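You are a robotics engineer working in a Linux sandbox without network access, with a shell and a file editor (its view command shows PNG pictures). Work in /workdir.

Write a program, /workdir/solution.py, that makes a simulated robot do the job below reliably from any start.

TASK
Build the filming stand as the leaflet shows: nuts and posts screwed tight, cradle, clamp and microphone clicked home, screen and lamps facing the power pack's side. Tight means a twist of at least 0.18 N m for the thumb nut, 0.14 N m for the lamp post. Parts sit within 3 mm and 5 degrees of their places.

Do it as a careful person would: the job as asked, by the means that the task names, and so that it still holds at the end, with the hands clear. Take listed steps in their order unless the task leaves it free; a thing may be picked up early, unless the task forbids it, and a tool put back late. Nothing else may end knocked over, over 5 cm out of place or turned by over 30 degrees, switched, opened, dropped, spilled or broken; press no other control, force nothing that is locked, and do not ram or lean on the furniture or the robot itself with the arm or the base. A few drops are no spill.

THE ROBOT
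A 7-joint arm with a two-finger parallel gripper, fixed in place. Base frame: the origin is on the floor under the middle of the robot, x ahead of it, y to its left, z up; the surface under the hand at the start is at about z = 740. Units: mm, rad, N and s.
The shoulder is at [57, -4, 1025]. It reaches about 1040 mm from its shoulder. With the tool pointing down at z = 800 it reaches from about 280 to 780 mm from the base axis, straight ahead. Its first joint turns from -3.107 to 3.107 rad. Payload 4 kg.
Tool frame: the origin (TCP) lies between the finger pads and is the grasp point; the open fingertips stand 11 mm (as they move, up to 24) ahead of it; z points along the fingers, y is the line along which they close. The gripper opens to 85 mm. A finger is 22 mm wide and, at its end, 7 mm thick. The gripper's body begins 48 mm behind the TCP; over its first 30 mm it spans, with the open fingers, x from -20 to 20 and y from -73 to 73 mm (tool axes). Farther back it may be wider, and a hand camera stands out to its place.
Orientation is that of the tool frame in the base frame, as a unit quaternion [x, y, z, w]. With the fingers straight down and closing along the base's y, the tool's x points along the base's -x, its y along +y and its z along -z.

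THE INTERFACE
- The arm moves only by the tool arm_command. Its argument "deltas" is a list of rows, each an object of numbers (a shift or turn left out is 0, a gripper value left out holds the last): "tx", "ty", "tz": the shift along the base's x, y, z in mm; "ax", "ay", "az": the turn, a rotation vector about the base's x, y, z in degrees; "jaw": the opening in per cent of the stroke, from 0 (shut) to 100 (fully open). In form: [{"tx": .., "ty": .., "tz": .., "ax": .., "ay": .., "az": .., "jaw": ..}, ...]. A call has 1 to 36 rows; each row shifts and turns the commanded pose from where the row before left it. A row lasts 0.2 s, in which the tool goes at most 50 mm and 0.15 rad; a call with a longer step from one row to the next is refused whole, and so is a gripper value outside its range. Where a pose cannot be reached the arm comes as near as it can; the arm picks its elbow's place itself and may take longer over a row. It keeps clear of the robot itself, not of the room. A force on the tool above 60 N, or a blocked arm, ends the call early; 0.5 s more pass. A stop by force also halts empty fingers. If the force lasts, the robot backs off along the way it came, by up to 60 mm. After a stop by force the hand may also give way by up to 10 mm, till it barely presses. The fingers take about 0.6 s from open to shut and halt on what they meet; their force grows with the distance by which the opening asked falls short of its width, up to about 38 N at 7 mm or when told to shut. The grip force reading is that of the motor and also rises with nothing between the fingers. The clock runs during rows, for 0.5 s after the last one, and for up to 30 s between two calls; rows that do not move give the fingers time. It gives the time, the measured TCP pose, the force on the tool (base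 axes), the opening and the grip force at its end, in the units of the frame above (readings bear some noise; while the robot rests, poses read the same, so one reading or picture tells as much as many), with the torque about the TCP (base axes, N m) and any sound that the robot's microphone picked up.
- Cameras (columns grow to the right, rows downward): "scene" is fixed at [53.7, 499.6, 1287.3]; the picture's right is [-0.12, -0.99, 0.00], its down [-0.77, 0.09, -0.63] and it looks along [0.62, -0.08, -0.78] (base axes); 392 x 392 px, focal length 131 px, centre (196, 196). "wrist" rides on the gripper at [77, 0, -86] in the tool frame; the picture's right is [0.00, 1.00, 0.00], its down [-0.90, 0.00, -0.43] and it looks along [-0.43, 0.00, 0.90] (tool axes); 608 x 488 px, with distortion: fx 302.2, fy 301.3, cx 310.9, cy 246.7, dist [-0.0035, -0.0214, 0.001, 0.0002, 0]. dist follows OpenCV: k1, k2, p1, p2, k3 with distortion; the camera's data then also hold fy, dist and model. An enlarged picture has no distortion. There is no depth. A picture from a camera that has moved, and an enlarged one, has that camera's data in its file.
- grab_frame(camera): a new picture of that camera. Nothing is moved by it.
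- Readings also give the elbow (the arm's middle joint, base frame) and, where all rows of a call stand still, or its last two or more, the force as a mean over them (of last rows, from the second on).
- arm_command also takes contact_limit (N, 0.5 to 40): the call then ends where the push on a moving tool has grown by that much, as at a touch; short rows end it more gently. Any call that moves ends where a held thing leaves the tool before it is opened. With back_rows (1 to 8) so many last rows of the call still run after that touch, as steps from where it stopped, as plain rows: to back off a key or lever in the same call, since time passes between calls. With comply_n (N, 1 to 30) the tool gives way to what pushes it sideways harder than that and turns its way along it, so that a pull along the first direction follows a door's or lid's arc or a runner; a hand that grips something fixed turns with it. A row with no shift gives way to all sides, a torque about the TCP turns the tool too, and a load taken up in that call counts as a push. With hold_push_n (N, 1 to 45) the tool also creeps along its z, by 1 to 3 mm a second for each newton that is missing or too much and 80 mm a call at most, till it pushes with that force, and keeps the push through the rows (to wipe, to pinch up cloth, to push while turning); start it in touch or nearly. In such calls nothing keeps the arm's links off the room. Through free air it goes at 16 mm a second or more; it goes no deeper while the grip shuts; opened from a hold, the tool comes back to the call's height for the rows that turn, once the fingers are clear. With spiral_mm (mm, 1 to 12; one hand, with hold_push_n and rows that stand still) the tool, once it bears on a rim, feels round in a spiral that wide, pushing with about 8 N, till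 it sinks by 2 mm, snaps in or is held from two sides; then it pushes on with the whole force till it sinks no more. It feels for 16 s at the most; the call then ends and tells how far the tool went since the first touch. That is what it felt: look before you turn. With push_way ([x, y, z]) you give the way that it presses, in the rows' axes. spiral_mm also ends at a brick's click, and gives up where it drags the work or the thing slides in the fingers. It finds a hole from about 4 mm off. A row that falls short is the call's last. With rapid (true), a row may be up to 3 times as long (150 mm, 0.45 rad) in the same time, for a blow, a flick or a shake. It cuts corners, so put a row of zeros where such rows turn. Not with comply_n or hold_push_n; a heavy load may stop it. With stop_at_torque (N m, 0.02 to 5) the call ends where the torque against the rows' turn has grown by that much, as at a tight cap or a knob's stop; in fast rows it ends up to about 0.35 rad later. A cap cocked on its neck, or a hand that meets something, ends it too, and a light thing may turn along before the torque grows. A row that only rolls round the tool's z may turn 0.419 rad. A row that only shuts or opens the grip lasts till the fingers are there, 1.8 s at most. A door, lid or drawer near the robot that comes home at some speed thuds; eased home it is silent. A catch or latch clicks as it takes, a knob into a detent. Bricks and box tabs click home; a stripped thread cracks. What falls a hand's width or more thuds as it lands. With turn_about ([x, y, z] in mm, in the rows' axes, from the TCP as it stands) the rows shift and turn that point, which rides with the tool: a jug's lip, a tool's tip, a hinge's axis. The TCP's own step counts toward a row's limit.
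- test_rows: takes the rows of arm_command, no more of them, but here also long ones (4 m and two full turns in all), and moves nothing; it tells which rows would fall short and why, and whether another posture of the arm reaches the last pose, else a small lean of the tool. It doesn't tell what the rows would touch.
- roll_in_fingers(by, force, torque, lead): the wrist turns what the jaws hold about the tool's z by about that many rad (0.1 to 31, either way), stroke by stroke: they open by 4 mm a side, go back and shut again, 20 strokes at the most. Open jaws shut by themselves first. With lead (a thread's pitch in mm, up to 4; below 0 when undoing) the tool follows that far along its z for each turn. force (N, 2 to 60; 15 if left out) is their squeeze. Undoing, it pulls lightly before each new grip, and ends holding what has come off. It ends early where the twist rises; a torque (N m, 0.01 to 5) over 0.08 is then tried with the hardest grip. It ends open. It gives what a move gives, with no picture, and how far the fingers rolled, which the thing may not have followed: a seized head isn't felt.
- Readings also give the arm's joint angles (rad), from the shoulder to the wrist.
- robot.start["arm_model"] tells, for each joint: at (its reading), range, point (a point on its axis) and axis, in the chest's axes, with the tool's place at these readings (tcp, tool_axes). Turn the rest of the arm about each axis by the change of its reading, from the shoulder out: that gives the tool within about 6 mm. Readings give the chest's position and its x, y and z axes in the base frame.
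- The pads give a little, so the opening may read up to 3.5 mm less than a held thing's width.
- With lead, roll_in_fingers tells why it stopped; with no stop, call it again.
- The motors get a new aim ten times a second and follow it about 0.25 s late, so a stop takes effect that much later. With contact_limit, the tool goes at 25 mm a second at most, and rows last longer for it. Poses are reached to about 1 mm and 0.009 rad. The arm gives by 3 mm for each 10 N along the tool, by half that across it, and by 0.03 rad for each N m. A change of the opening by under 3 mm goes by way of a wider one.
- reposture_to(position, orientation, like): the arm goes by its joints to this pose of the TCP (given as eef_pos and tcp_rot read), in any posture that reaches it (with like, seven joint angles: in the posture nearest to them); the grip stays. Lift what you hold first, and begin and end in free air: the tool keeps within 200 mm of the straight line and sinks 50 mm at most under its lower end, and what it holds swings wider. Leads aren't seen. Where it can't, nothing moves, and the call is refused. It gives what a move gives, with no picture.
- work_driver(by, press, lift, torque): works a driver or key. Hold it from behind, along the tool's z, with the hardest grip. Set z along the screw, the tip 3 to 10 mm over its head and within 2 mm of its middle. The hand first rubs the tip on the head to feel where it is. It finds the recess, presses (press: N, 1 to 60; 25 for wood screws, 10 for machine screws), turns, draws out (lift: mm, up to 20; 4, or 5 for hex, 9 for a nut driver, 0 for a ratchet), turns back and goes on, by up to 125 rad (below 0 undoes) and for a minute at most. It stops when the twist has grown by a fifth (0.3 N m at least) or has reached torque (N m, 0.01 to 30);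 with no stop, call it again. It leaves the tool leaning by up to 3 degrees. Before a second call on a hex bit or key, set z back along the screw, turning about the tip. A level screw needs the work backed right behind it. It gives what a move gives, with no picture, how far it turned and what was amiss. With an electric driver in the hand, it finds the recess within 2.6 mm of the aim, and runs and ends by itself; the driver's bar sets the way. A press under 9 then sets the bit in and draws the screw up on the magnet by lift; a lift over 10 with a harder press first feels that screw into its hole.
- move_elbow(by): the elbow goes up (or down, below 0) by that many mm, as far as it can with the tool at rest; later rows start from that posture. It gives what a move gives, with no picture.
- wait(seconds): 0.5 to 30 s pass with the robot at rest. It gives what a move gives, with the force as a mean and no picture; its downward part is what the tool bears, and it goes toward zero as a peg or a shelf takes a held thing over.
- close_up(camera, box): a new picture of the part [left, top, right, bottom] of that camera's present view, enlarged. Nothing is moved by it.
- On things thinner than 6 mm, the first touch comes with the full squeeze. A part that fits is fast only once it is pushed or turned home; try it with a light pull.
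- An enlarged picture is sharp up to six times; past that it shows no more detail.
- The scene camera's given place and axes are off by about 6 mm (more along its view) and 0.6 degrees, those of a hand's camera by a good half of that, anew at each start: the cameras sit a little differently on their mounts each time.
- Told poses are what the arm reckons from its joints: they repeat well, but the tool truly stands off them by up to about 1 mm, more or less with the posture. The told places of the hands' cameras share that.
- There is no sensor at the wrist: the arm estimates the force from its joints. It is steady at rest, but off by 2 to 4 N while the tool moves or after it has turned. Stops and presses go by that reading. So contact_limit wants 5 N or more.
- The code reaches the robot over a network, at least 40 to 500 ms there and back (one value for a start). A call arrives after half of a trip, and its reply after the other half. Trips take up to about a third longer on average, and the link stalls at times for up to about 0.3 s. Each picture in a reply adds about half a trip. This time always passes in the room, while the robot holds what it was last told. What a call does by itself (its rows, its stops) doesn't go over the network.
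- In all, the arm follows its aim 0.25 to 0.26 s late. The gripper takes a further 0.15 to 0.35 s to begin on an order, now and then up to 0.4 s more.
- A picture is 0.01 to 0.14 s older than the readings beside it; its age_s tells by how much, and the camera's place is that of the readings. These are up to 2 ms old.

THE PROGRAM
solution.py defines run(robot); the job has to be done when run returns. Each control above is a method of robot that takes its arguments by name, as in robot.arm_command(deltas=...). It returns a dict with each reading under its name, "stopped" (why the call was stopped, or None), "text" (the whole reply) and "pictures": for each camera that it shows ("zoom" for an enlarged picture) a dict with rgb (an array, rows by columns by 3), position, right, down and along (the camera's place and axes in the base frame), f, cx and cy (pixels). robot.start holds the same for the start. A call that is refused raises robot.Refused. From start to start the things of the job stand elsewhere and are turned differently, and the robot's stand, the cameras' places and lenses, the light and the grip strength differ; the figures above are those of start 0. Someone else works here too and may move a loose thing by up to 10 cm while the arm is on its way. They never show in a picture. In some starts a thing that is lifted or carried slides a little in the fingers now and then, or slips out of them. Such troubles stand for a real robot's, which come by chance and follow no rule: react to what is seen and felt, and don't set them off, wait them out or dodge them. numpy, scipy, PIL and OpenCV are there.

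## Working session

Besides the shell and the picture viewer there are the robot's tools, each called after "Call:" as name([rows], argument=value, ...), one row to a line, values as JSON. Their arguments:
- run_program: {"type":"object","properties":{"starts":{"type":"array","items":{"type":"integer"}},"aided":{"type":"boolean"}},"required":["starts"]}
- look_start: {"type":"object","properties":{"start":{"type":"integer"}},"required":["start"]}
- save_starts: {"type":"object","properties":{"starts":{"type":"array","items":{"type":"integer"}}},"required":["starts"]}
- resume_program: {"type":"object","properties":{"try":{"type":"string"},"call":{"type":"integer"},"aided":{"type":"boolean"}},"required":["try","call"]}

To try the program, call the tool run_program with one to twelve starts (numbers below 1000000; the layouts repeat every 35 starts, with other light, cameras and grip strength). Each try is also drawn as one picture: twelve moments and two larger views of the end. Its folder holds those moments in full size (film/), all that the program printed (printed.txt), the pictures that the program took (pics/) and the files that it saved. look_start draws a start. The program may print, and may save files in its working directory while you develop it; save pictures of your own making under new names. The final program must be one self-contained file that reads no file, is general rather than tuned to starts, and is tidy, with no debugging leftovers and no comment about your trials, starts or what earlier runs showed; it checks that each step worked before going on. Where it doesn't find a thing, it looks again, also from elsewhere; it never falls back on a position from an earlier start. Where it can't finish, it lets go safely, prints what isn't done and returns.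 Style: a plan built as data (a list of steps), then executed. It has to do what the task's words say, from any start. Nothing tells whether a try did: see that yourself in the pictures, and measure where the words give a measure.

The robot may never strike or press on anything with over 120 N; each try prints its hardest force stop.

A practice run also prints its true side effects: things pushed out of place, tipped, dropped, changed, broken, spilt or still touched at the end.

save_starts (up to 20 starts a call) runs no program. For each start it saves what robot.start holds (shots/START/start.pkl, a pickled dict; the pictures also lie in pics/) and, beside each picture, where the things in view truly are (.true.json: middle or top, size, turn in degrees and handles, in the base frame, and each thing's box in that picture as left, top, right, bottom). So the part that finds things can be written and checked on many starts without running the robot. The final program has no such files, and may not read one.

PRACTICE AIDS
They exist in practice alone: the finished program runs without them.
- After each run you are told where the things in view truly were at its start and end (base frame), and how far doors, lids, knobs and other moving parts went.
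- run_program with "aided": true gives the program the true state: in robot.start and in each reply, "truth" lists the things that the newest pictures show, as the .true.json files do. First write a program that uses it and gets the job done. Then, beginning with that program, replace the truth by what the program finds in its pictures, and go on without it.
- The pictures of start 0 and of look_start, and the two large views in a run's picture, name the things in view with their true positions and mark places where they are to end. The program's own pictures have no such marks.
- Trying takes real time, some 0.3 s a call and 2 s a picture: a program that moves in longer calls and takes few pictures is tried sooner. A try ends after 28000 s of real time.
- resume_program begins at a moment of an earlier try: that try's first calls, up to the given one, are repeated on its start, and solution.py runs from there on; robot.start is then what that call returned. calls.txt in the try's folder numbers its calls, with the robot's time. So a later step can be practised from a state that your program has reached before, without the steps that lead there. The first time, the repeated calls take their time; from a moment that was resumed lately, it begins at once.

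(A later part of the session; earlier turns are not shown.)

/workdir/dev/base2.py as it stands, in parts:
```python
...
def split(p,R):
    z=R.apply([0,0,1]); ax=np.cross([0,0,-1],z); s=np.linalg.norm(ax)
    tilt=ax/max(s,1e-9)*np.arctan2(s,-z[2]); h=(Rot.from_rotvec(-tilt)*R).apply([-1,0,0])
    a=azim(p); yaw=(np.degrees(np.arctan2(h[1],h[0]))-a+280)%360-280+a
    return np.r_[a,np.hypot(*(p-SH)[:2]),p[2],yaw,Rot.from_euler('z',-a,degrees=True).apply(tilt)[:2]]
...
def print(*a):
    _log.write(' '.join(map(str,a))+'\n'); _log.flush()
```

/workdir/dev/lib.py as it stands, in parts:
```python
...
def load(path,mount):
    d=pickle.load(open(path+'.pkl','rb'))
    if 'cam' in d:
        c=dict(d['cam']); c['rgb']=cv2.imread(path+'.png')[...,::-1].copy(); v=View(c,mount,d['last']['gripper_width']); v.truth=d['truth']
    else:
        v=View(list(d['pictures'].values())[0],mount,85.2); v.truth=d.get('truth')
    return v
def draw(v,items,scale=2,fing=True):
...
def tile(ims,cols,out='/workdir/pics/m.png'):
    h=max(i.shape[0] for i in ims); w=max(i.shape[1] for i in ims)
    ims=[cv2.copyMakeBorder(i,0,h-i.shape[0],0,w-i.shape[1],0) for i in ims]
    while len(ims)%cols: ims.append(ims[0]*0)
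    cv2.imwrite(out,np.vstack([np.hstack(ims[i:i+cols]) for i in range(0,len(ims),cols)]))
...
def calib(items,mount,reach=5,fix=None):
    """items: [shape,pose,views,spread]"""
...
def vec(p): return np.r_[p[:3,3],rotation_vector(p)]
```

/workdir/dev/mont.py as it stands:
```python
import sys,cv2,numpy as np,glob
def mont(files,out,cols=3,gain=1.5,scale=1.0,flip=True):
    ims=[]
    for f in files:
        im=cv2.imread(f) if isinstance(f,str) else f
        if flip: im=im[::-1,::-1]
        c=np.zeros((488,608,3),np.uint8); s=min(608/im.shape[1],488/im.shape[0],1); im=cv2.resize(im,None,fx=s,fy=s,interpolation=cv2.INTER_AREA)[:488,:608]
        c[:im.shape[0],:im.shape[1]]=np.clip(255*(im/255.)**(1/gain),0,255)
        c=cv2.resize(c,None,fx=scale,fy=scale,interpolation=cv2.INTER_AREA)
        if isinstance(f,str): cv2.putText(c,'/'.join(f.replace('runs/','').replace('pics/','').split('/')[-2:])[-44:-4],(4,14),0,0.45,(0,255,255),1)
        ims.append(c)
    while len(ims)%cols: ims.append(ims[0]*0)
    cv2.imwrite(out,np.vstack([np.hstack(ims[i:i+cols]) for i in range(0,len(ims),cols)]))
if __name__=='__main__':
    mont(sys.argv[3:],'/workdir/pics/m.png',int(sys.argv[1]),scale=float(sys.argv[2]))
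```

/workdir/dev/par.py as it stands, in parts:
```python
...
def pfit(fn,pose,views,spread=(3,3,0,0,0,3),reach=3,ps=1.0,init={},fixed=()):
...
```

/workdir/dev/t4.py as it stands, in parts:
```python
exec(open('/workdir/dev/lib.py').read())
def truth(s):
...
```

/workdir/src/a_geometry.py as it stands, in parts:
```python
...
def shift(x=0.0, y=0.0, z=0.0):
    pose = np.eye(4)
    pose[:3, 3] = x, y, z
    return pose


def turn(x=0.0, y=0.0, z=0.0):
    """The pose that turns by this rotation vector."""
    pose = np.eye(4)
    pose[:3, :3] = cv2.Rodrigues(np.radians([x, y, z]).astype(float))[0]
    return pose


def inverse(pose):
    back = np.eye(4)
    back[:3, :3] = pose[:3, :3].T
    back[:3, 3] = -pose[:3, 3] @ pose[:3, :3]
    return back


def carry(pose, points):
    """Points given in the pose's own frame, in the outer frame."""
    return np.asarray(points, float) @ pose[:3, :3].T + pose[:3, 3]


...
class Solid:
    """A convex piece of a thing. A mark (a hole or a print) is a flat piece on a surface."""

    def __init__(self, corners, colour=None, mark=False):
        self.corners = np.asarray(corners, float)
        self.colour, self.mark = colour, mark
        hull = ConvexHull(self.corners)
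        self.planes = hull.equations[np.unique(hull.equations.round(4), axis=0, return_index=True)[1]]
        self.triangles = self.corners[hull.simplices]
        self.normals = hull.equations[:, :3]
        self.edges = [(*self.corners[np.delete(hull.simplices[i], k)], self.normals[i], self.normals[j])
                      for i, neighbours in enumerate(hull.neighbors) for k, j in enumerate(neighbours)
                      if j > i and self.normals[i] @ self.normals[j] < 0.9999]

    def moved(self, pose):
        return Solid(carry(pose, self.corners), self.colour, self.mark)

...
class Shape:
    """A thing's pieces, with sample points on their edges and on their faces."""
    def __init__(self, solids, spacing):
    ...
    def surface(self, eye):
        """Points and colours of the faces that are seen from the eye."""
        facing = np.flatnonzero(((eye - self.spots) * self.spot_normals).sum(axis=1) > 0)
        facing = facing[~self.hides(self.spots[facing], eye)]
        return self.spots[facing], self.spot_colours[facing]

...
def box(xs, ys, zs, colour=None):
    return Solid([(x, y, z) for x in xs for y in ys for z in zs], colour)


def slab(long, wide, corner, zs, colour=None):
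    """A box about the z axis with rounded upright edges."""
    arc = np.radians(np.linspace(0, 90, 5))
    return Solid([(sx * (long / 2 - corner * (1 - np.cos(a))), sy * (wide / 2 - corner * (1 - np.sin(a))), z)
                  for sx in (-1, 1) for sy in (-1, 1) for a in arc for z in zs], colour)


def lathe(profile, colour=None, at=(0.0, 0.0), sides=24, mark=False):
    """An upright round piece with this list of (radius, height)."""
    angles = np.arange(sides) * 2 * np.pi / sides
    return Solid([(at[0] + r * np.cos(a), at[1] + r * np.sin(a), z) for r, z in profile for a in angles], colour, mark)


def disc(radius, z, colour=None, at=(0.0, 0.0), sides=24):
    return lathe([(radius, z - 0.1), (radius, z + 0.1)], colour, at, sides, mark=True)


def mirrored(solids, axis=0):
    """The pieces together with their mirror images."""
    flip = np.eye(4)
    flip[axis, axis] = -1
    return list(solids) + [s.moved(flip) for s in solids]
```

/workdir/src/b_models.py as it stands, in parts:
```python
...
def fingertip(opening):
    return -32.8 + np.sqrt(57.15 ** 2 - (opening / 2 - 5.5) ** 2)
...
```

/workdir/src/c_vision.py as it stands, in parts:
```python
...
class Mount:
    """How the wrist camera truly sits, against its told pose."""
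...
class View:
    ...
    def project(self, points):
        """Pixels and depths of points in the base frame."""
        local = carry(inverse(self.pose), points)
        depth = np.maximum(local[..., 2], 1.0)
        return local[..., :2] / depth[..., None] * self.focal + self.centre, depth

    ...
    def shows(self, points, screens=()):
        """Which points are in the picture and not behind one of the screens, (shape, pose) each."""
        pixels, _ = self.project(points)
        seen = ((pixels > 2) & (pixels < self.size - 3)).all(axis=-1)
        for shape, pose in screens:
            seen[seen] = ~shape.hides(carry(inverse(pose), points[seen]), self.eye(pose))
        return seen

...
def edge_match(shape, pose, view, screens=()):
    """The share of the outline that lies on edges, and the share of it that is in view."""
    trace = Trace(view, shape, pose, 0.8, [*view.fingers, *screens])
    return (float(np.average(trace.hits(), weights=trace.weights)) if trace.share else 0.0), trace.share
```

View /workdir/pics/m1.png

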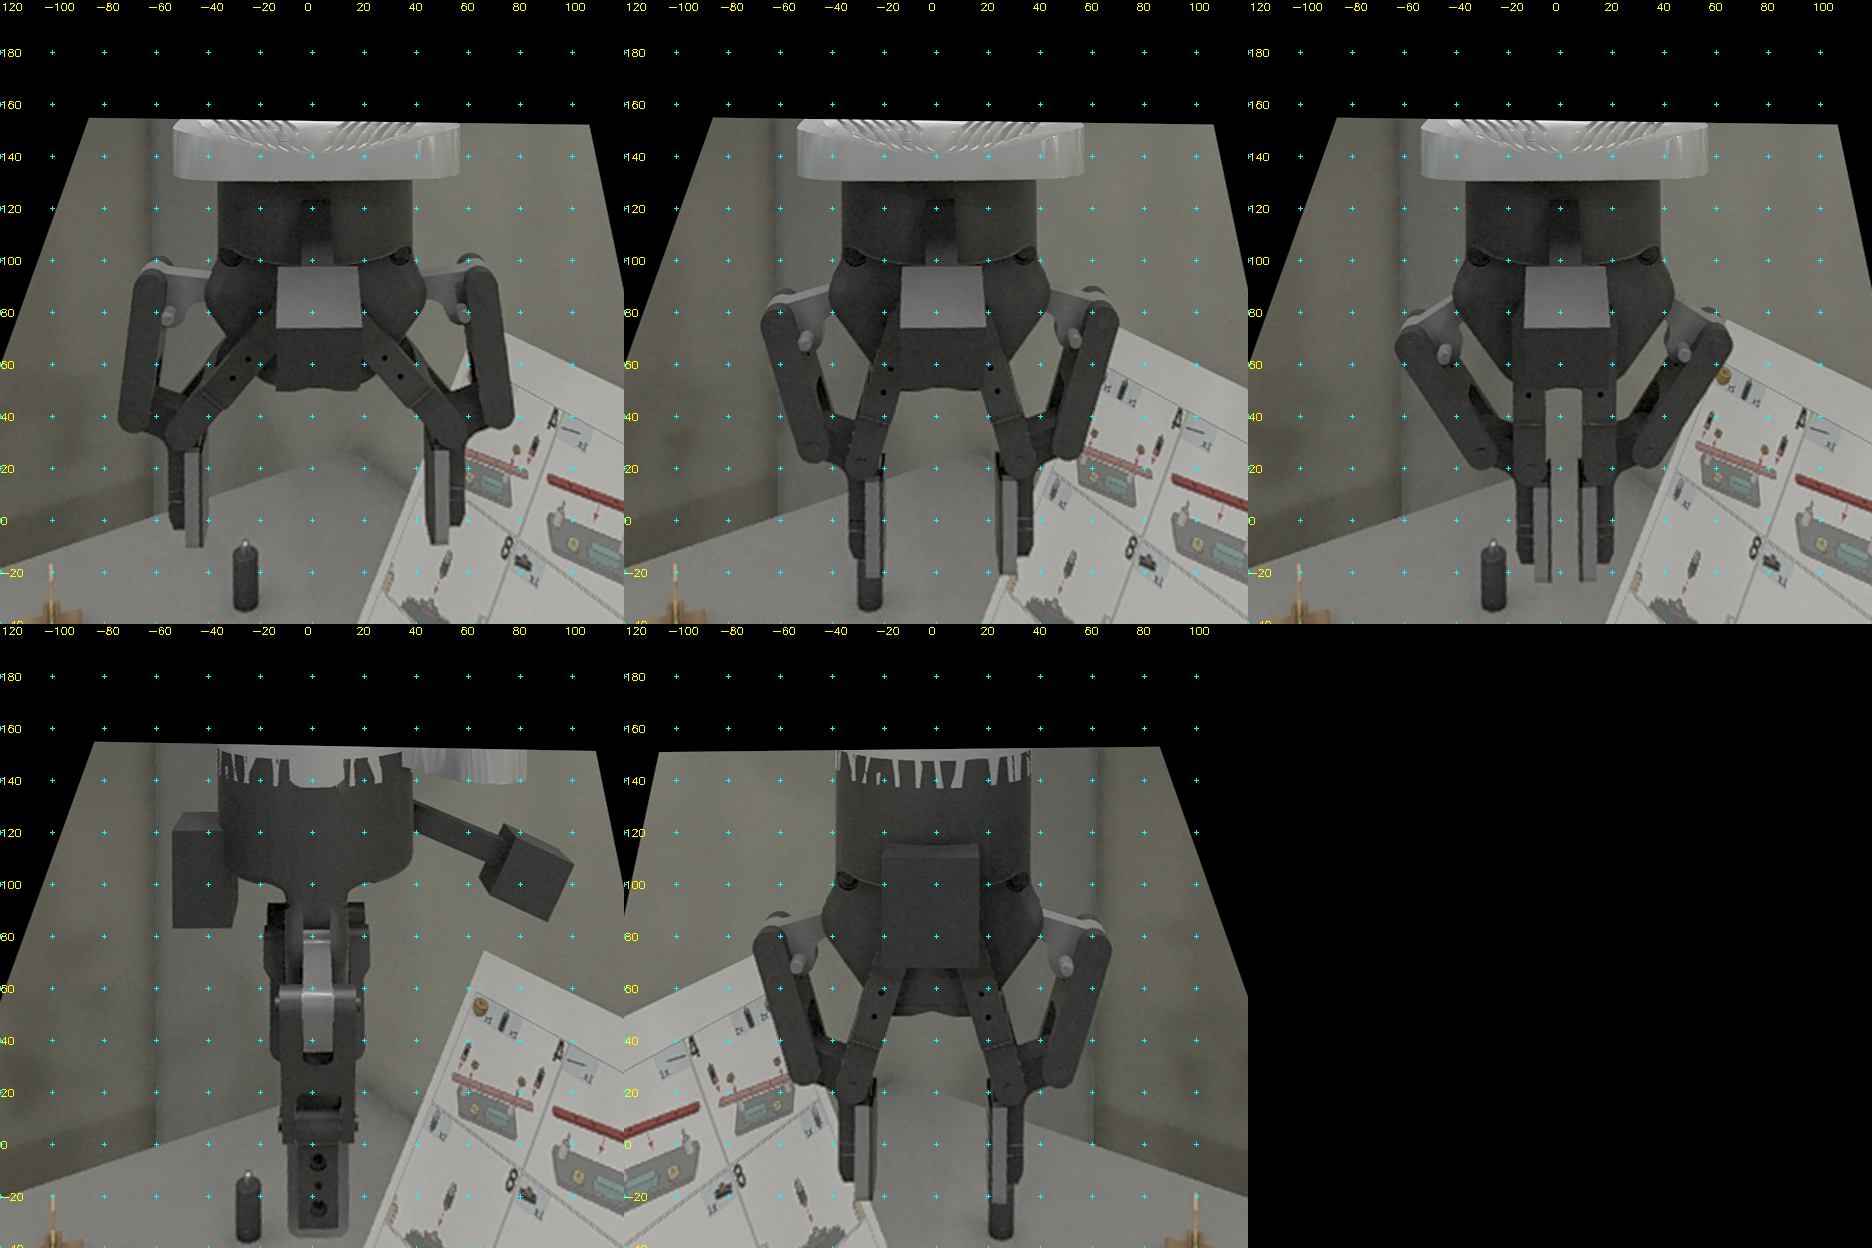

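View /workdir/pics/m.png

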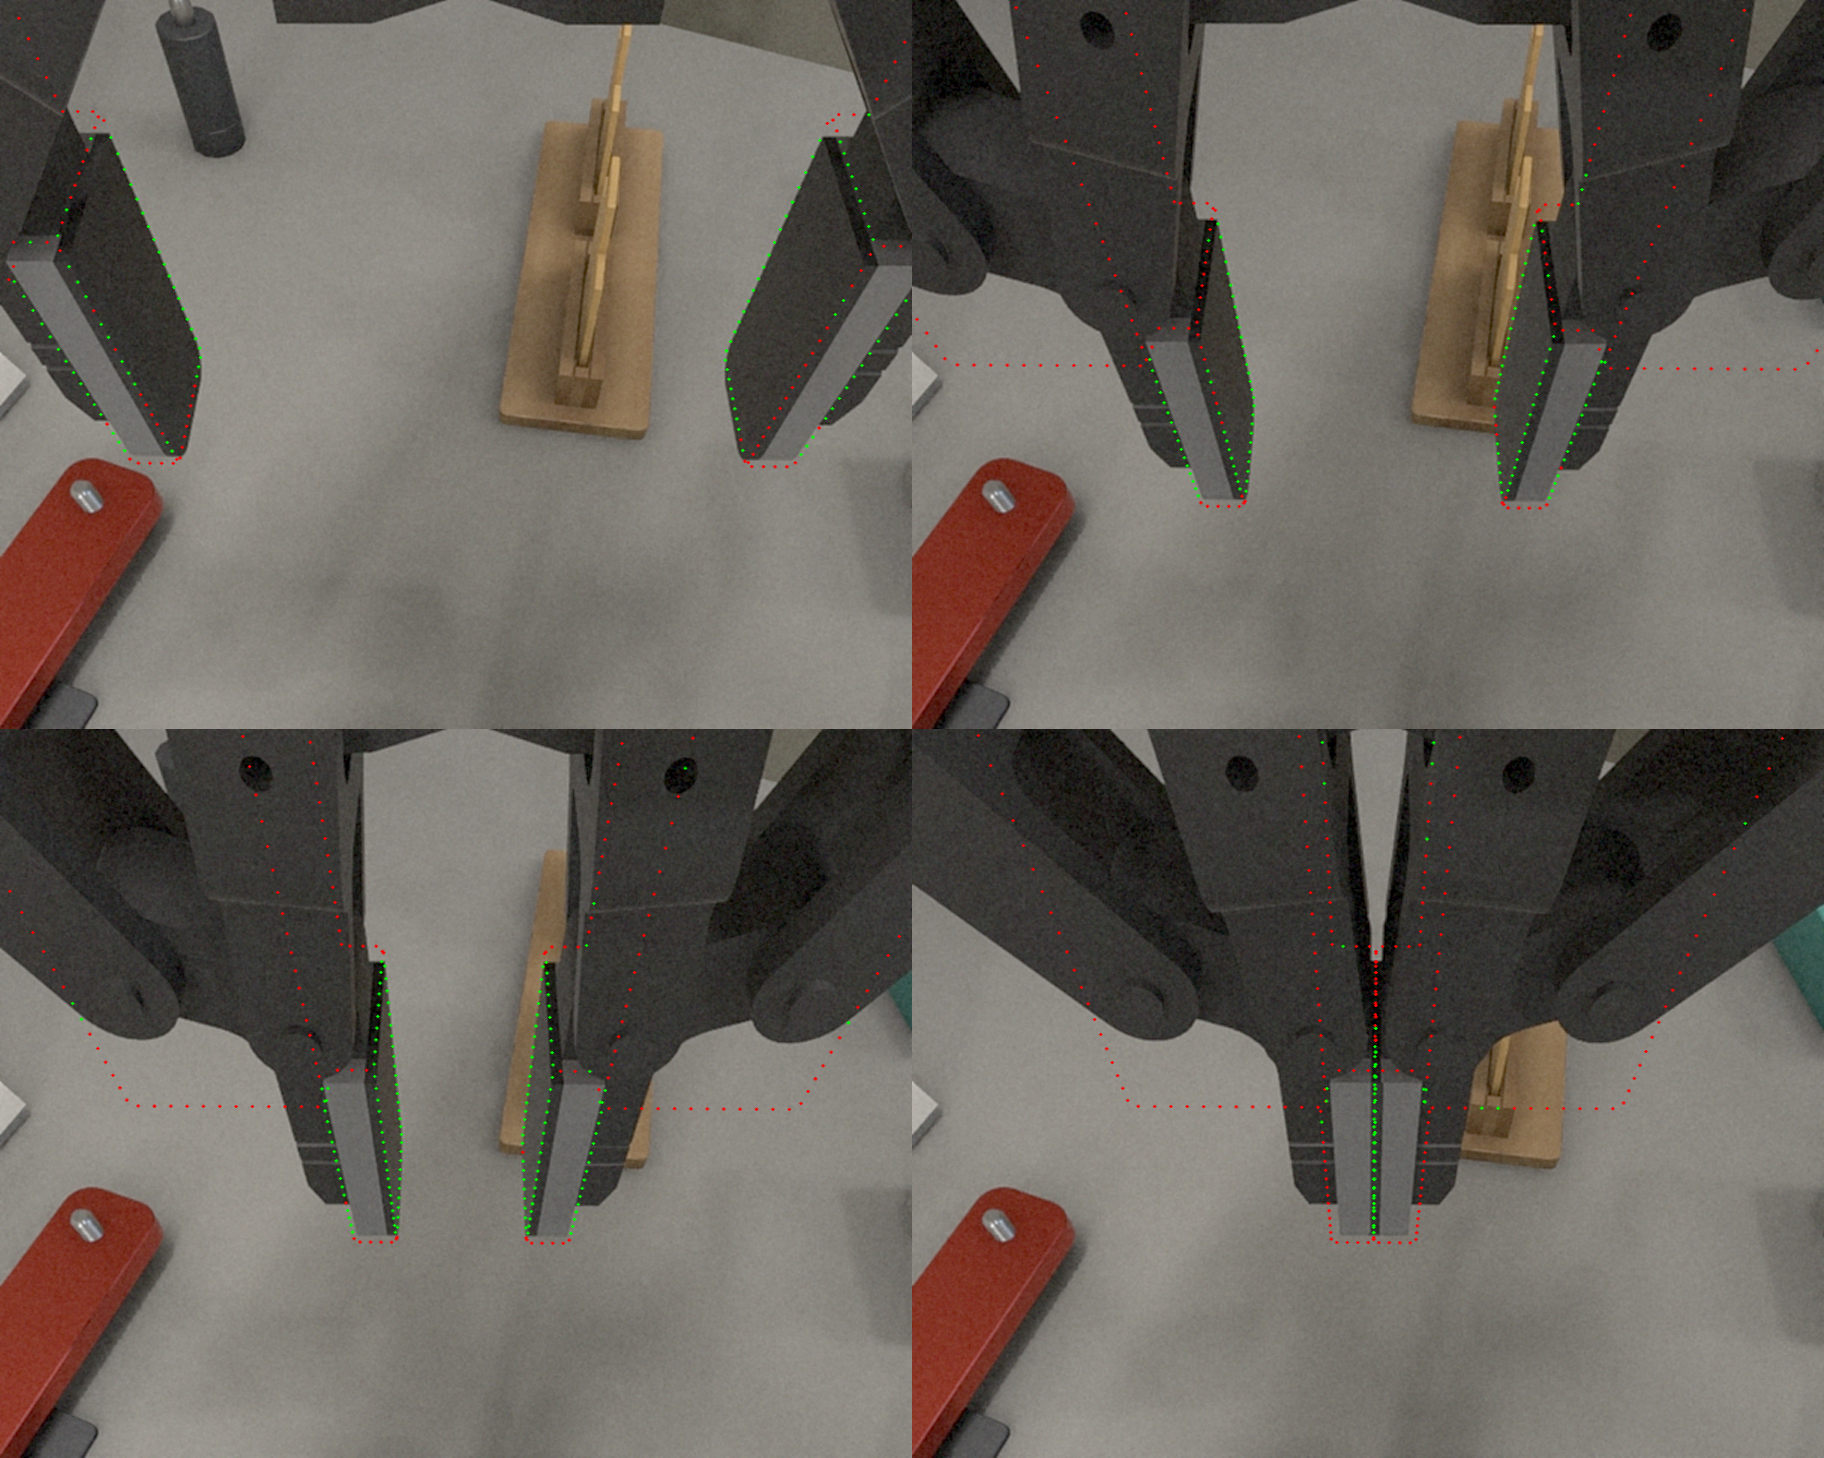

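```bash
cd /workdir && cat > dev/t6.py <<'E'
exec(open('/workdir/dev/par.py').read())
m=Mount(); m.pose,F=pickle.load(open('dev/fit0.pkl','rb'))
ims=[]
for j in (100,50,25):
    p=f'runs/009_start0/g{j}'; v=load(p,m); w=pickle.load(open(p+'.pkl','rb'))['last']['gripper_width']
    def pads(W=22,y0=0,y1=1.2,y2=6.6,L=37.5,c=1.5):
        return Shape(mirrored([slab(W,L,c,ys).moved(shift(0,w/2,fingertip(w)-L/2)@turn(x=-90)) for ys in ((y0,y1),(y1,y2))],1),1.0)
    back=Shape([box((-7.5,7.5),(6.7,13),(-42,-6)),box((-19.5,19.5),(2,14),(-60,-40))],3)
    v.fingers=[(back,q) for _,q in v.fingers]
    sh,pose,P=pfit(pads,v.tool,[v],(2,2,2,0,0,0),2,0.3,fixed=('W','L'))
    print(w,vec(inverse(v.tool)@pose),P)
    ims.append(draw(v,[(sh,pose)],1.5))
tile(ims[:2],2)
E
python3 dev/t6.py
```

```text
85.2 [-0.18 -0.05  2.   -0.   -0.    0.  ] {'W': 22.0, 'y0': 0.15, 'y1': 1.59, 'y2': 6.74, 'L': 37.5, 'c': 0.78}
42.4 [ 0.04 -0.05  1.52 -0.   -0.   -0.  ] {'W': 22.0, 'y0': 0.04, 'y1': 1.47, 'y2': 6.62, 'L': 37.5, 'c': 1.08}
21.6 [-2.03 -0.07  2.74 -0.   -0.   -0.  ] {'W': 22.0, 'y0': 0.22, 'y1': 1.71, 'y2': 7.06, 'L': 37.5, 'c': 1.76}
```

View /workdir/pics/m.png

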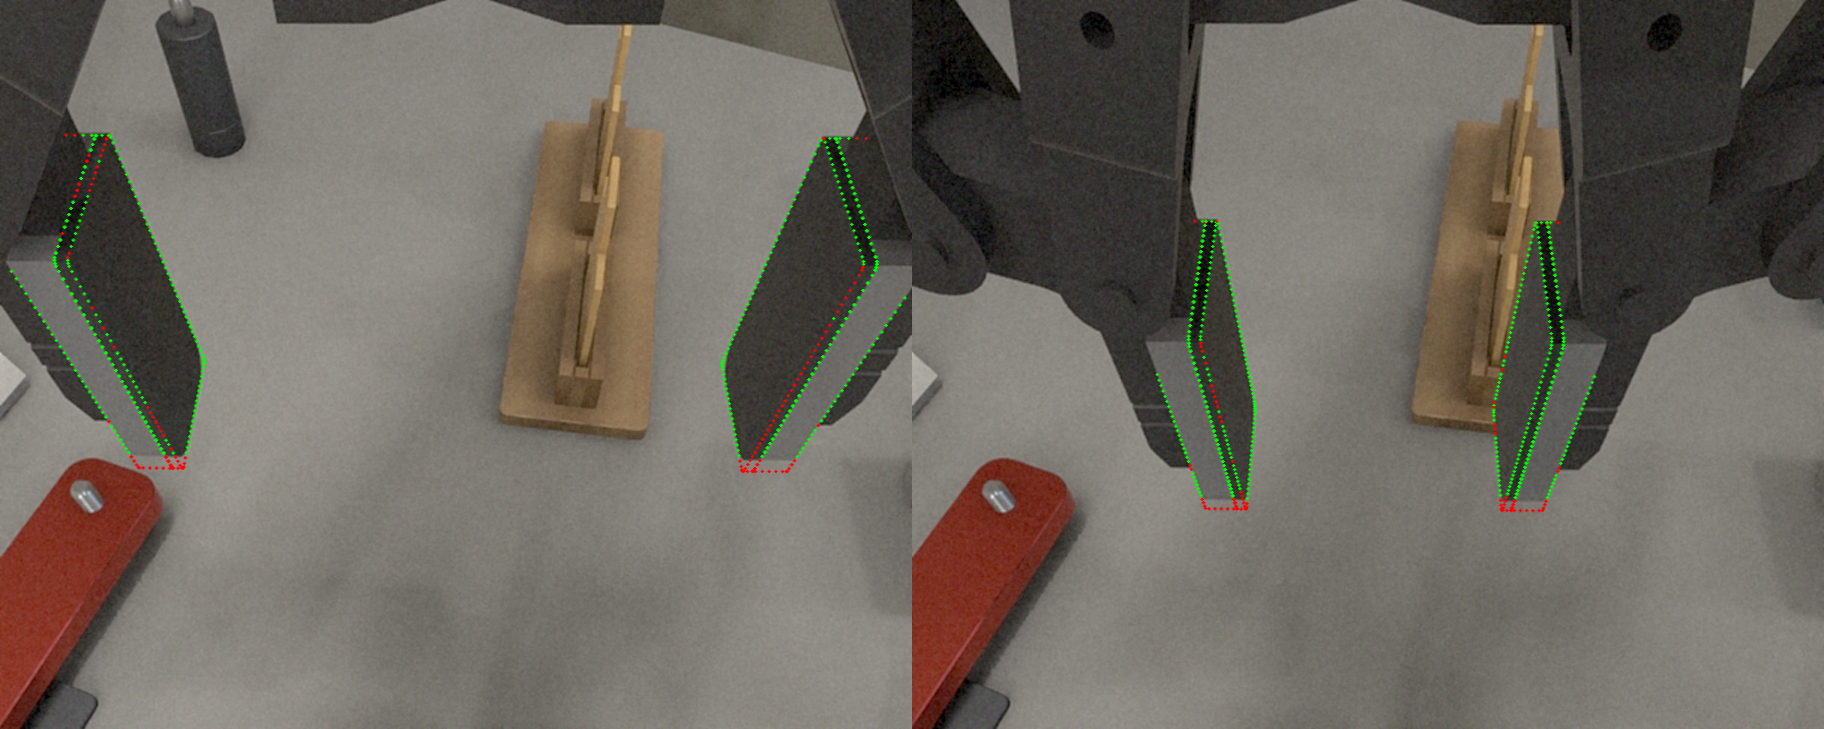

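```bash
cd /workdir && cat > dev/t6.py <<'E'
exec(open('/workdir/dev/par.py').read())
m=Mount(); m.pose,F=pickle.load(open('dev/fit0.pkl','rb'))
ims=[]
for j in (100,50):
    p=f'runs/009_start0/g{j}'; v=load(p,m); w=pickle.load(open(p+'.pkl','rb'))['last']['gripper_width']
    def pads(W=22,y0=0,y1=1.5,y2=6.6,L=35.5,c=1.):
        return Shape(mirrored([box((-W/2,W/2),ys,(-L,0)).moved(shift(0,w/2,fingertip(w))) for ys in ((y0,y1),(y1,y2))],1),1.0)
    back=Shape([box((-7.5,7.5),(6.7,13),(-42,-6)),box((-19.5,19.5),(2,14),(-60,-44))],3)
    v.fingers=[(back,q) for _,q in v.fingers]
    for fx in (('W','c','y0'),('c','y0'),('W','c')):
        sh,pose,P=pfit(pads,v.tool,[v],(2,2,2,0,0,0),2,0.5,fixed=fx)
        print(w,vec(inverse(v.tool)@pose),P,edge_match(sh,pose,v))
    ims.append(draw(v,[(sh,pose)],1.5))
tile(ims[:2],2)
E
python3 dev/t6.py
```

```text
85.2 [ 0.12 -0.06  1.28 -0.    0.    0.  ] {'W': 22.0, 'y0': 0.0, 'y1': 1.44, 'y2': 6.45, 'L': 36.89, 'c': 1.0} (0.7744628255929523, np.float64(0.9808306709265175))
85.2 [ 0.12 -0.05  1.29 -0.    0.    0.  ] {'W': 21.76, 'y0': 0.0, 'y1': 1.49, 'y2': 6.55, 'L': 36.86, 'c': 1.0} (0.7842529682877272, np.float64(0.9808306709265175))
85.2 [-0.17 -0.06  1.61 -0.    0.    0.  ] {'W': 22.0, 'y0': 0.16, 'y1': 1.62, 'y2': 6.65, 'L': 37.0, 'c': 1.0} (0.7765124145902572, np.float64(0.9808306709265175))
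42.4 [ 0.11 -0.05  0.44 -0.    0.   -0.  ] {'W': 22.0, 'y0': 0.0, 'y1': 1.48, 'y2': 6.59, 'L': 36.34, 'c': 1.0} (0.8509740603100674, np.float64(0.922077922077922))
42.4 [ 0.18 -0.05  0.46 -0.   -0.   -0.  ] {'W': 21.63, 'y0': 0.0, 'y1': 1.5, 'y2': 6.63, 'L': 36.32, 'c': 1.0} (0.85819920252731, np.float64(0.922077922077922))
42.4 [-1.26 -0.07  0.04 -0.   -0.   -0.  ] {'W': 22.0, 'y0': 0.38, 'y1': 1.92, 'y2': 7.15, 'L': 34.69, 'c': 1.0} (0.882383463773672, np.float64(0.9215686274509803))
```

```bash
cd /workdir && cat > src/b_models.py <<'E'


# ---------------------------------------------------------------- the things
# A thing's origin lies in the middle of the face that it finally rests on; its front is at -y.

FOOT = Shape([slab(230, 130, 12, (0, 12), "dark"),
              *mirrored([lathe([(3.85, 12), (3.85, 70), (2.9, 71)], at=(94, 28))]),
              *[s.moved(shift(-30, -36)) for s in mirrored([*mirrored([box((15, 44.2), (15.8, 19.2), (12, 17.5))], 1),
                                                           box((40.8, 44.2), (-19.2, 19.2), (12, 17.5))])],
              lathe([(18.6, 12), (18.6, 17.5)], at=(55, -36)), disc(15.8, 17.5, at=(55, -36))], 3.0)
REMOTE = Shape([lathe([(14.9, 0), (14.9, 14.8)], "yellow"), disc(7.3, 14.8, "grey")], 1.5)
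PACK = Shape([slab(79.8, 29.8, 5, (0, 23.9), "teal")], 2.0)
SPACER = Shape([lathe([(10.95, 0), (10.95, 34.8)], "grey"), disc(4.6, 34.8, "dark")], 1.5)
BAR = Shape([slab(326, 30, 8, (0, 7.8), "red"),
             *mirrored([lathe([(2.9, 8), (2.9, 16), (2.0, 17)], at=(148, 0)),
                        disc(4.5, 7.8, at=(94, 0)), disc(4.15, 7.8, at=(40, 0))])], 3.0)
NUT = Shape([lathe([(13.9, 5), (13.9, 14.9)], "yellow", sides=12), lathe([(9, 0), (9, 5)], sides=12),
             disc(4.25, 14.9, "dark", sides=12)], 1.5)
POST = Shape([lathe([(11.45, 0), (11.45, 44.6)], "dark", sides=12), lathe([(4, 44.6), (4, 53), (2.45, 55.5)])], 1.5)
CRADLE = Shape([slab(138, 22, 4, (0, 5), "dark"),
                *mirrored([box((61, 65.3), (-8.6, 8.6), (5, 45), "dark"),
                           *mirrored([box((55, 65.3), (4.6, 8.6), (5, 45), "dark")], 1),
                           lathe([(2.7, -7), (3.7, -5.5), (3.7, 0)], at=(40, 0), sides=12)])], 2.0)
LAMP = Shape([slab(56, 26, 3, (0, 47.8), "grey"), lid(55, 25, 47.8, "white"), box((-28, 28), (-19.6, -13), (0, 4)),
              *mirrored([box((25.6, 28), (-17, -13.4), (4, 43)), box((22, 28), (-19.6, -17), (4, 43))])], 1.5)
PHONE = Shape([slab(119.8, 56.8, 6.5, (-4, 4), "any").moved(shift(z=28.4) @ turn(x=90))], 2.0)
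FILTER = Shape([box((-24.8, 24.8), (-1.15, 1.15), (0, 43), "wood"),
                box((-10.8, 10.8), (-1.15, 1.15), (42, 58.2), "wood")], 1.5)
CLAMP = Shape([slab(49.8, 17.4, 2, (0, 4.5), "dark"), *mirrored([box((-24, 24), (4.4, 8.7), (-8, 0), "dark")], 1),
               lathe([(7.7, 4.5), (7.7, 15)], "yellow"), disc(5.5, 15, "dark")], 1.5)
MICROPHONE = Shape([lathe([(9.4, 0), (9.4, 22)], "any"), lathe([(8, 22), (8, 36), (5.55, 40)], "grey"),
                    lathe([(2.7, -9), (3.8, -7.5), (3.8, 0)])], 1.5)
WINDSCREEN = Shape([lathe([(14.9, 0), (14.9, 23.8), (7.7, 31.2)], "blue")], 1.5)

BAR_REST = Shape([slab(200, 50, 3, (0, 3), "dark"), *mirrored([box((57, 63), (-25, 25), (3, 11), "dark")])], 3.0)
CRADLE_BLOCK = Shape([slab(175, 50, 4, (0, 12), "wood")], 2.5)
PHONE_BLOCK = Shape([slab(150, 50, 3, (0, 6), "wood"), box((-67.2, 67.2), (-10.2, 10.2), (6, 20), "wood")], 2.5)
FILTER_BLOCK = Shape([slab(160, 50, 3, (0, 6), "wood"), *mirrored([box((11, 73), (-7, 7), (6, 20), "wood")])], 2.5)
PUCK = Shape([lathe([(19.95, 0), (19.95, 13.9)], "wood")], 1.5)

# A finger, from the middle of its pad's tip, and the rest of the hand, in the tool's frame.
PAD = Shape([box((-11, 11), (0, 1.45), (-36.8, 0)), box((-11, 11), (1.45, 6.5), (-36.8, 0))], 1.5)
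LINKS = Shape([box((-7.5, 7.5), (6.6, 13), (-42, -6)), box((-19.5, 19.5), (1.6, 14), (-62, -38)),
               Solid([(x, y, z) for x in (-14, 14) for y, z in ((12, -40), (32, -43), (34, -60), (12, -60))])], 4.0)
FINGER = Shape(PAD.solids + LINKS.solids, 4.0)
PALM = Shape([box((-20, 20), (-72, 72), (-100, -50)), lathe([(38, -100), (46, -140), (46, -330)], sides=12),
              box((62, 98), (-14, 14), (-120, -80)), box((-56, -30), (-17, 17), (-122, -76)),
              box((30, 82), (-46, 46), (-170, -135))], 8.0)


def fingertip(opening):
    """How far the fingertips stand ahead of the TCP; they swing on an arc."""
    return np.sqrt(57.15 ** 2 - (opening / 2 - 5.5) ** 2) - 32.4


def finger_poses(opening):
    return [turn(z=side) @ shift(0, opening / 2, fingertip(opening)) for side in (0, 180)]
E
python3 - <<'E'
s=open('/workdir/src/a_geometry.py').read()
s=s.replace('''def mirrored(''','''def lid(long, wide, z, colour):
    return Solid(box((-long / 2, long / 2), (-wide / 2, wide / 2), (z - 0.1, z + 0.1)).corners, colour, drawn=False)


def mirrored(''')
s=s.replace('''    def __init__(self, corners, colour=None, mark=False):
        self.corners = np.asarray(corners, float)
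        self.colour, self.mark = colour, mark''','''    def __init__(self, corners, colour=None, mark=False, drawn=True):
        self.corners = np.asarray(corners, float)
        self.colour, self.mark, self.drawn = colour, mark, drawn''')
s=s.replace("if j > i and self.normals","if drawn and j > i and self.normals").replace("self.colour, self.mark)","self.colour, self.mark, self.drawn)")
open('/workdir/src/a_geometry.py','w').write(s)
E
cat >> dev/lib.py <<'E'
NAMES={'stand foot':(FOOT,0,0),'shutter remote':(REMOTE,0,0),'power pack':(PACK,0,0),'spacer tube':(SPACER,0,0),'cross bar':(BAR,0,0),'thumb nut':(NUT,0,0),'lamp post':(POST,0,0),'phone cradle':(CRADLE,0,7),'video lamp':(LAMP,2.8,0),'filming phone':(PHONE,0,0),'warm filter':(FILTER,0,0),'top clamp':(CLAMP,0,8),'microphone':(MICROPHONE,0,9),'foam windscreen':(WINDSCREEN,0,0)}
def truth(s):
    T={}
    L=[t for f in glob.glob(f'/workdir/shots/{s%35}/pics/*.true.json') for t in json.load(open(f))['things']]
    L+=[t for f in glob.glob(f'/workdir/runs/007_start{s%35}/*.pkl') for t in pickle.load(open(f,'rb'))['truth'] or []]
    for t in L: T[(t['name'],tuple(t.get('centre',t.get('top'))))]=t
    return list(T.values())
def tpose(t):
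    sh,dy,dz=NAMES[t['name']]
    return shift(*t['centre'][:2],t['foot_top_z'][0]+dz)@turn(z=t['yaw'])@shift(y=dy)
E
cat > dev/t7.py <<'E'
exec(open('/workdir/dev/lib.py').read())
M={}
for s in range(12):
    m=Mount(); V=[load(f'runs/007_start{s}/{n}',m) for n in 's0 s1 s2 s3 s4 s5 s6 s7 c0 c1 c2'.split()]
    it=[[NAMES[t['name']][0],tpose(t),V,[2,2,0,0,0,1]] for t in truth(s) if t['name'] in NAMES and t['name'] in ('power pack','cross bar','shutter remote','foam windscreen','stand foot','thumb nut')]
    calib(it,m,5); M[s]=m.pose; print(s,vec(m.pose),sorted(set(t['name'] for t in truth(s))-set(NAMES)))
pickle.dump(M,open('dev/mounts.pkl','wb'))
E
python3 dev/t7.py
cat > dev/t8.py <<'E'
exec(open('/workdir/dev/lib.py').read())
M=pickle.load(open('dev/mounts.pkl','rb'))
from collections import defaultdict
D=defaultdict(list)
for s in range(12):
    m=Mount(); m.pose=M[s]; V=[load(f'runs/007_start{s}/s{n}',m) for n in range(8)]
    tabs=[]
    for v in V:
        px=cv2.GaussianBlur(v.rgb.astype(np.float32),(0,0),1.5)[::4,::4].reshape(-1,3); val=px.mean(1)
        g=(px.max(1)-px.min(1))<0.3*px.max(1); g&=val>0.6*np.percentile(val[g],90); tabs.append(np.median(px[g],0))
    print(s,np.round(tabs[1]),np.round(np.mean(tabs,1)))
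    for v,tab in zip(V,tabs):
        hsv=cv2.cvtColor(cv2.GaussianBlur(v.rgb.astype(np.float32),(0,0),1.2)/tab,cv2.COLOR_RGB2HSV)
        for t in truth(s):
            if t['name'] not in NAMES: continue
            sh=NAMES[t['name']][0]; p=tpose(t)
            if not v.shows(carry(p,sh.corners)).all(): continue
            p=fit(sh,p,[v],(2,2,0,0,0,2),2)
            pts,cols=sh.surface(v.eye(p)); px=v.project(carry(p,pts))[0].round().astype(int); h=hsv[px[:,1],px[:,0]]
            h[:,0]=(h[:,0]+60)%360-60
            for c in set(cols): D[t['name'],str(c)].append(np.median(h[cols==c],0))
            D[t['name'],'edge'].append([edge_match(sh,p,v)[0]]*3)
for k in sorted(D):
    a=np.percentile(D[k],[0,5,50,95,100],axis=0).T
    print(k,len(D[k]),*([a[0].round(),a[1],a[2]] if k[1]!='edge' else a[:1]))
E
python3 dev/t8.py
```

```text
0 [ 0.41 -4.22  3.45  0.17  0.3  -0.37] []
1 [-0.92 -2.54  1.89 -0.05  0.08 -0.02] []
2 [-3.55  0.34 -2.87 -0.22 -0.3  -0.05] ['bar rest', 'filter block', 'leaflet']
3 [ 0.24 -1.86 -5.45  0.04  0.24  0.  ] []
4 [ 1.04 -1.6   0.18  0.03  0.16  0.06] []
5 [ 4.56 -0.14 -2.4   0.16 -0.43 -0.07] []
6 [-2.12 -2.39 -1.94  0.18  0.07 -0.05] []
7 [-4.35 -2.87 -7.14 -0.16  0.01  0.29] []
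8 [ 0.19  1.4  -4.53 -0.29 -0.28  0.15] []
9 [-2.56  0.31  6.53 -0.06  0.41  0.02] ['bar rest', 'filter block', 'microphone block']
10 [-2.26 -1.44  3.13 -0.11 -0.19  0.48] []
11 [ 1.5  -0.67 -0.97 -0.19  0.12 -0.  ] ['bar rest', 'microphone block']
0 [99. 96. 89.] [ 97.  95.  99. 114. 113. 104. 101. 102.]
1 [122. 113.  99.] [113. 111. 113. 130. 116. 102. 106. 105.]
2 [143. 137. 128.] [146. 136. 152. 152. 145. 161. 132. 145.]
3 [104. 106. 102.] [100. 104. 108. 118. 127. 118.  99. 102.]
4 [112. 105.  94.] [ 98. 103. 102. 113. 118. 102.  95. 111.]
5 [105. 103.  97.] [108. 102. 102. 117. 105. 114. 100. 105.]
6 [101. 102.  96.] [110. 100. 103. 108. 109. 103.  92.  99.]
7 [105. 104. 100.] [107. 103. 112. 114. 118. 115. 111.  98.]
8 [173. 172. 161.] [170. 169. 162. 163. 161. 168. 139. 152.]
9 [161. 151. 137.] [164. 150. 155. 170. 164. 160. 145. 156.]
10 [105. 105.  97.] [104. 102. 105. 114. 116. 109. 102. 104.]
11 [91. 90. 84.] [ 94.  88.  87. 104.  97.  91.  85.  86.]
('filming phone', 'any') 11 [30. 30. 31. 31. 31.] [0.33 0.34 0.43 0.54 0.55] [0.26 0.29 0.36 0.61 0.69]
('filming phone', 'edge') 11 [0.66 0.68 0.79 0.87 0.91]
('foam windscreen', 'blue') 29 [224. 224. 225. 225. 225.] [0.32 0.34 0.42 0.48 0.53] [0.64 0.67 0.75 0.84 0.84]
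('foam windscreen', 'edge') 29 [0.65 0.69 0.74 0.82 0.82]
('lamp post', 'dark') 51 [ 59.  67. 207. 218. 233.] [0.01 0.02 0.03 0.05 0.05] [0.21 0.25 0.32 0.45 0.6 ]
('lamp post', 'edge') 51 [0.73 0.78 0.86 0.9  0.97]
('microphone', 'any') 27 [26. 26. 28. 29. 30.] [0.3  0.31 0.39 0.43 0.44] [0.45 0.45 0.5  0.62 0.63]
('microphone', 'edge') 27 [0.71 0.73 0.78 0.83 0.85]
('microphone', 'grey') 27 [202. 216. 227. 231. 231.] [0.03 0.03 0.04 0.05 0.05] [0.72 0.74 0.79 0.87 0.9 ]
('phone cradle', 'dark') 15 [ 25.  25.  28. 200. 210.] [0.04 0.05 0.06 0.09 0.09] [0.34 0.35 0.43 0.48 0.5 ]
('phone cradle', 'edge') 15 [0.56 0.64 0.76 0.81 0.85]
('power pack', 'edge') 26 [0.68 0.72 0.91 0.96 0.96]
('power pack', 'teal') 26 [177. 178. 179. 182. 183.] [0.18 0.21 0.43 0.5  0.51] [0.55 0.78 0.92 1.17 1.21]
('shutter remote', 'edge') 29 [0.79 0.83 0.89 0.93 0.94]
('shutter remote', 'grey') 29 [ 27.  36.  46.  50. 237.] [0.04 0.06 0.24 0.48 0.5 ] [0.33 0.39 0.51 0.73 2.15]
('shutter remote', 'yellow') 29 [46. 46. 48. 50. 50.] [0.26 0.51 0.65 0.74 0.75] [0.89 0.93 1.07 1.36 1.6 ]
('spacer tube', 'dark') 49 [ 31.  39. 200. 238. 244.] [0.02 0.02 0.04 0.09 0.14] [0.14 0.17 0.31 0.58 0.62]
('spacer tube', 'edge') 49 [0.5  0.58 0.79 0.91 0.93]
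('spacer tube', 'grey') 49 [ 47.  61. 181. 229. 231.] [0.01 0.01 0.01 0.04 0.04] [0.59 0.69 0.75 0.91 1.09]
('stand foot', 'dark') 3 [228. 228. 230. 231. 231.] [0.08 0.08 0.09 0.09 0.09] [0.56 0.56 0.56 0.57 0.57]
('stand foot', 'edge') 3 [0.79 0.79 0.84 0.85 0.85]
('thumb nut', 'dark') 70 [32. 35. 39. 42. 45.] [0.29 0.37 0.78 0.89 0.91] [0.29 0.34 0.5  0.79 0.87]
('thumb nut', 'edge') 70 [0.68 0.73 0.83 0.92 0.96]
('thumb nut', 'yellow') 70 [ 40.  40.  42.  57. 197.] [0.07 0.16 0.66 0.73 0.75] [0.63 0.72 1.15 1.91 2.12]
('top clamp', 'dark') 19 [ 32.  39. 208. 229. 242.] [0.02 0.03 0.04 0.05 0.06] [0.3  0.33 0.47 0.57 0.61]
('top clamp', 'edge') 19 [0.59 0.6  0.77 0.84 0.86]
('top clamp', 'yellow') 19 [40. 40. 45. 54. 54.] [0.11 0.18 0.52 0.63 0.64] [0.46 0.52 0.88 1.37 1.43]
('video lamp', 'edge') 51 [0.53 0.59 0.68 0.79 0.88]
('video lamp', 'grey') 51 [ 41.  44. 117. 216. 229.] [0.01 0.02 0.04 0.09 0.11] [0.62 0.72 0.91 1.14 1.35]
('video lamp', 'white') 51 [206. 216. 230. 244. 254.] [0.01 0.01 0.02 0.03 0.07] [1.2  1.26 1.57 1.78 1.85]
('warm filter', 'edge') 32 [0.48 0.49 0.64 0.74 0.76]
('warm filter', 'wood') 32 [30. 32. 34. 35. 35.] [0.55 0.55 0.58 0.61 0.63] [0.6  0.71 0.91 1.04 1.07]
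```

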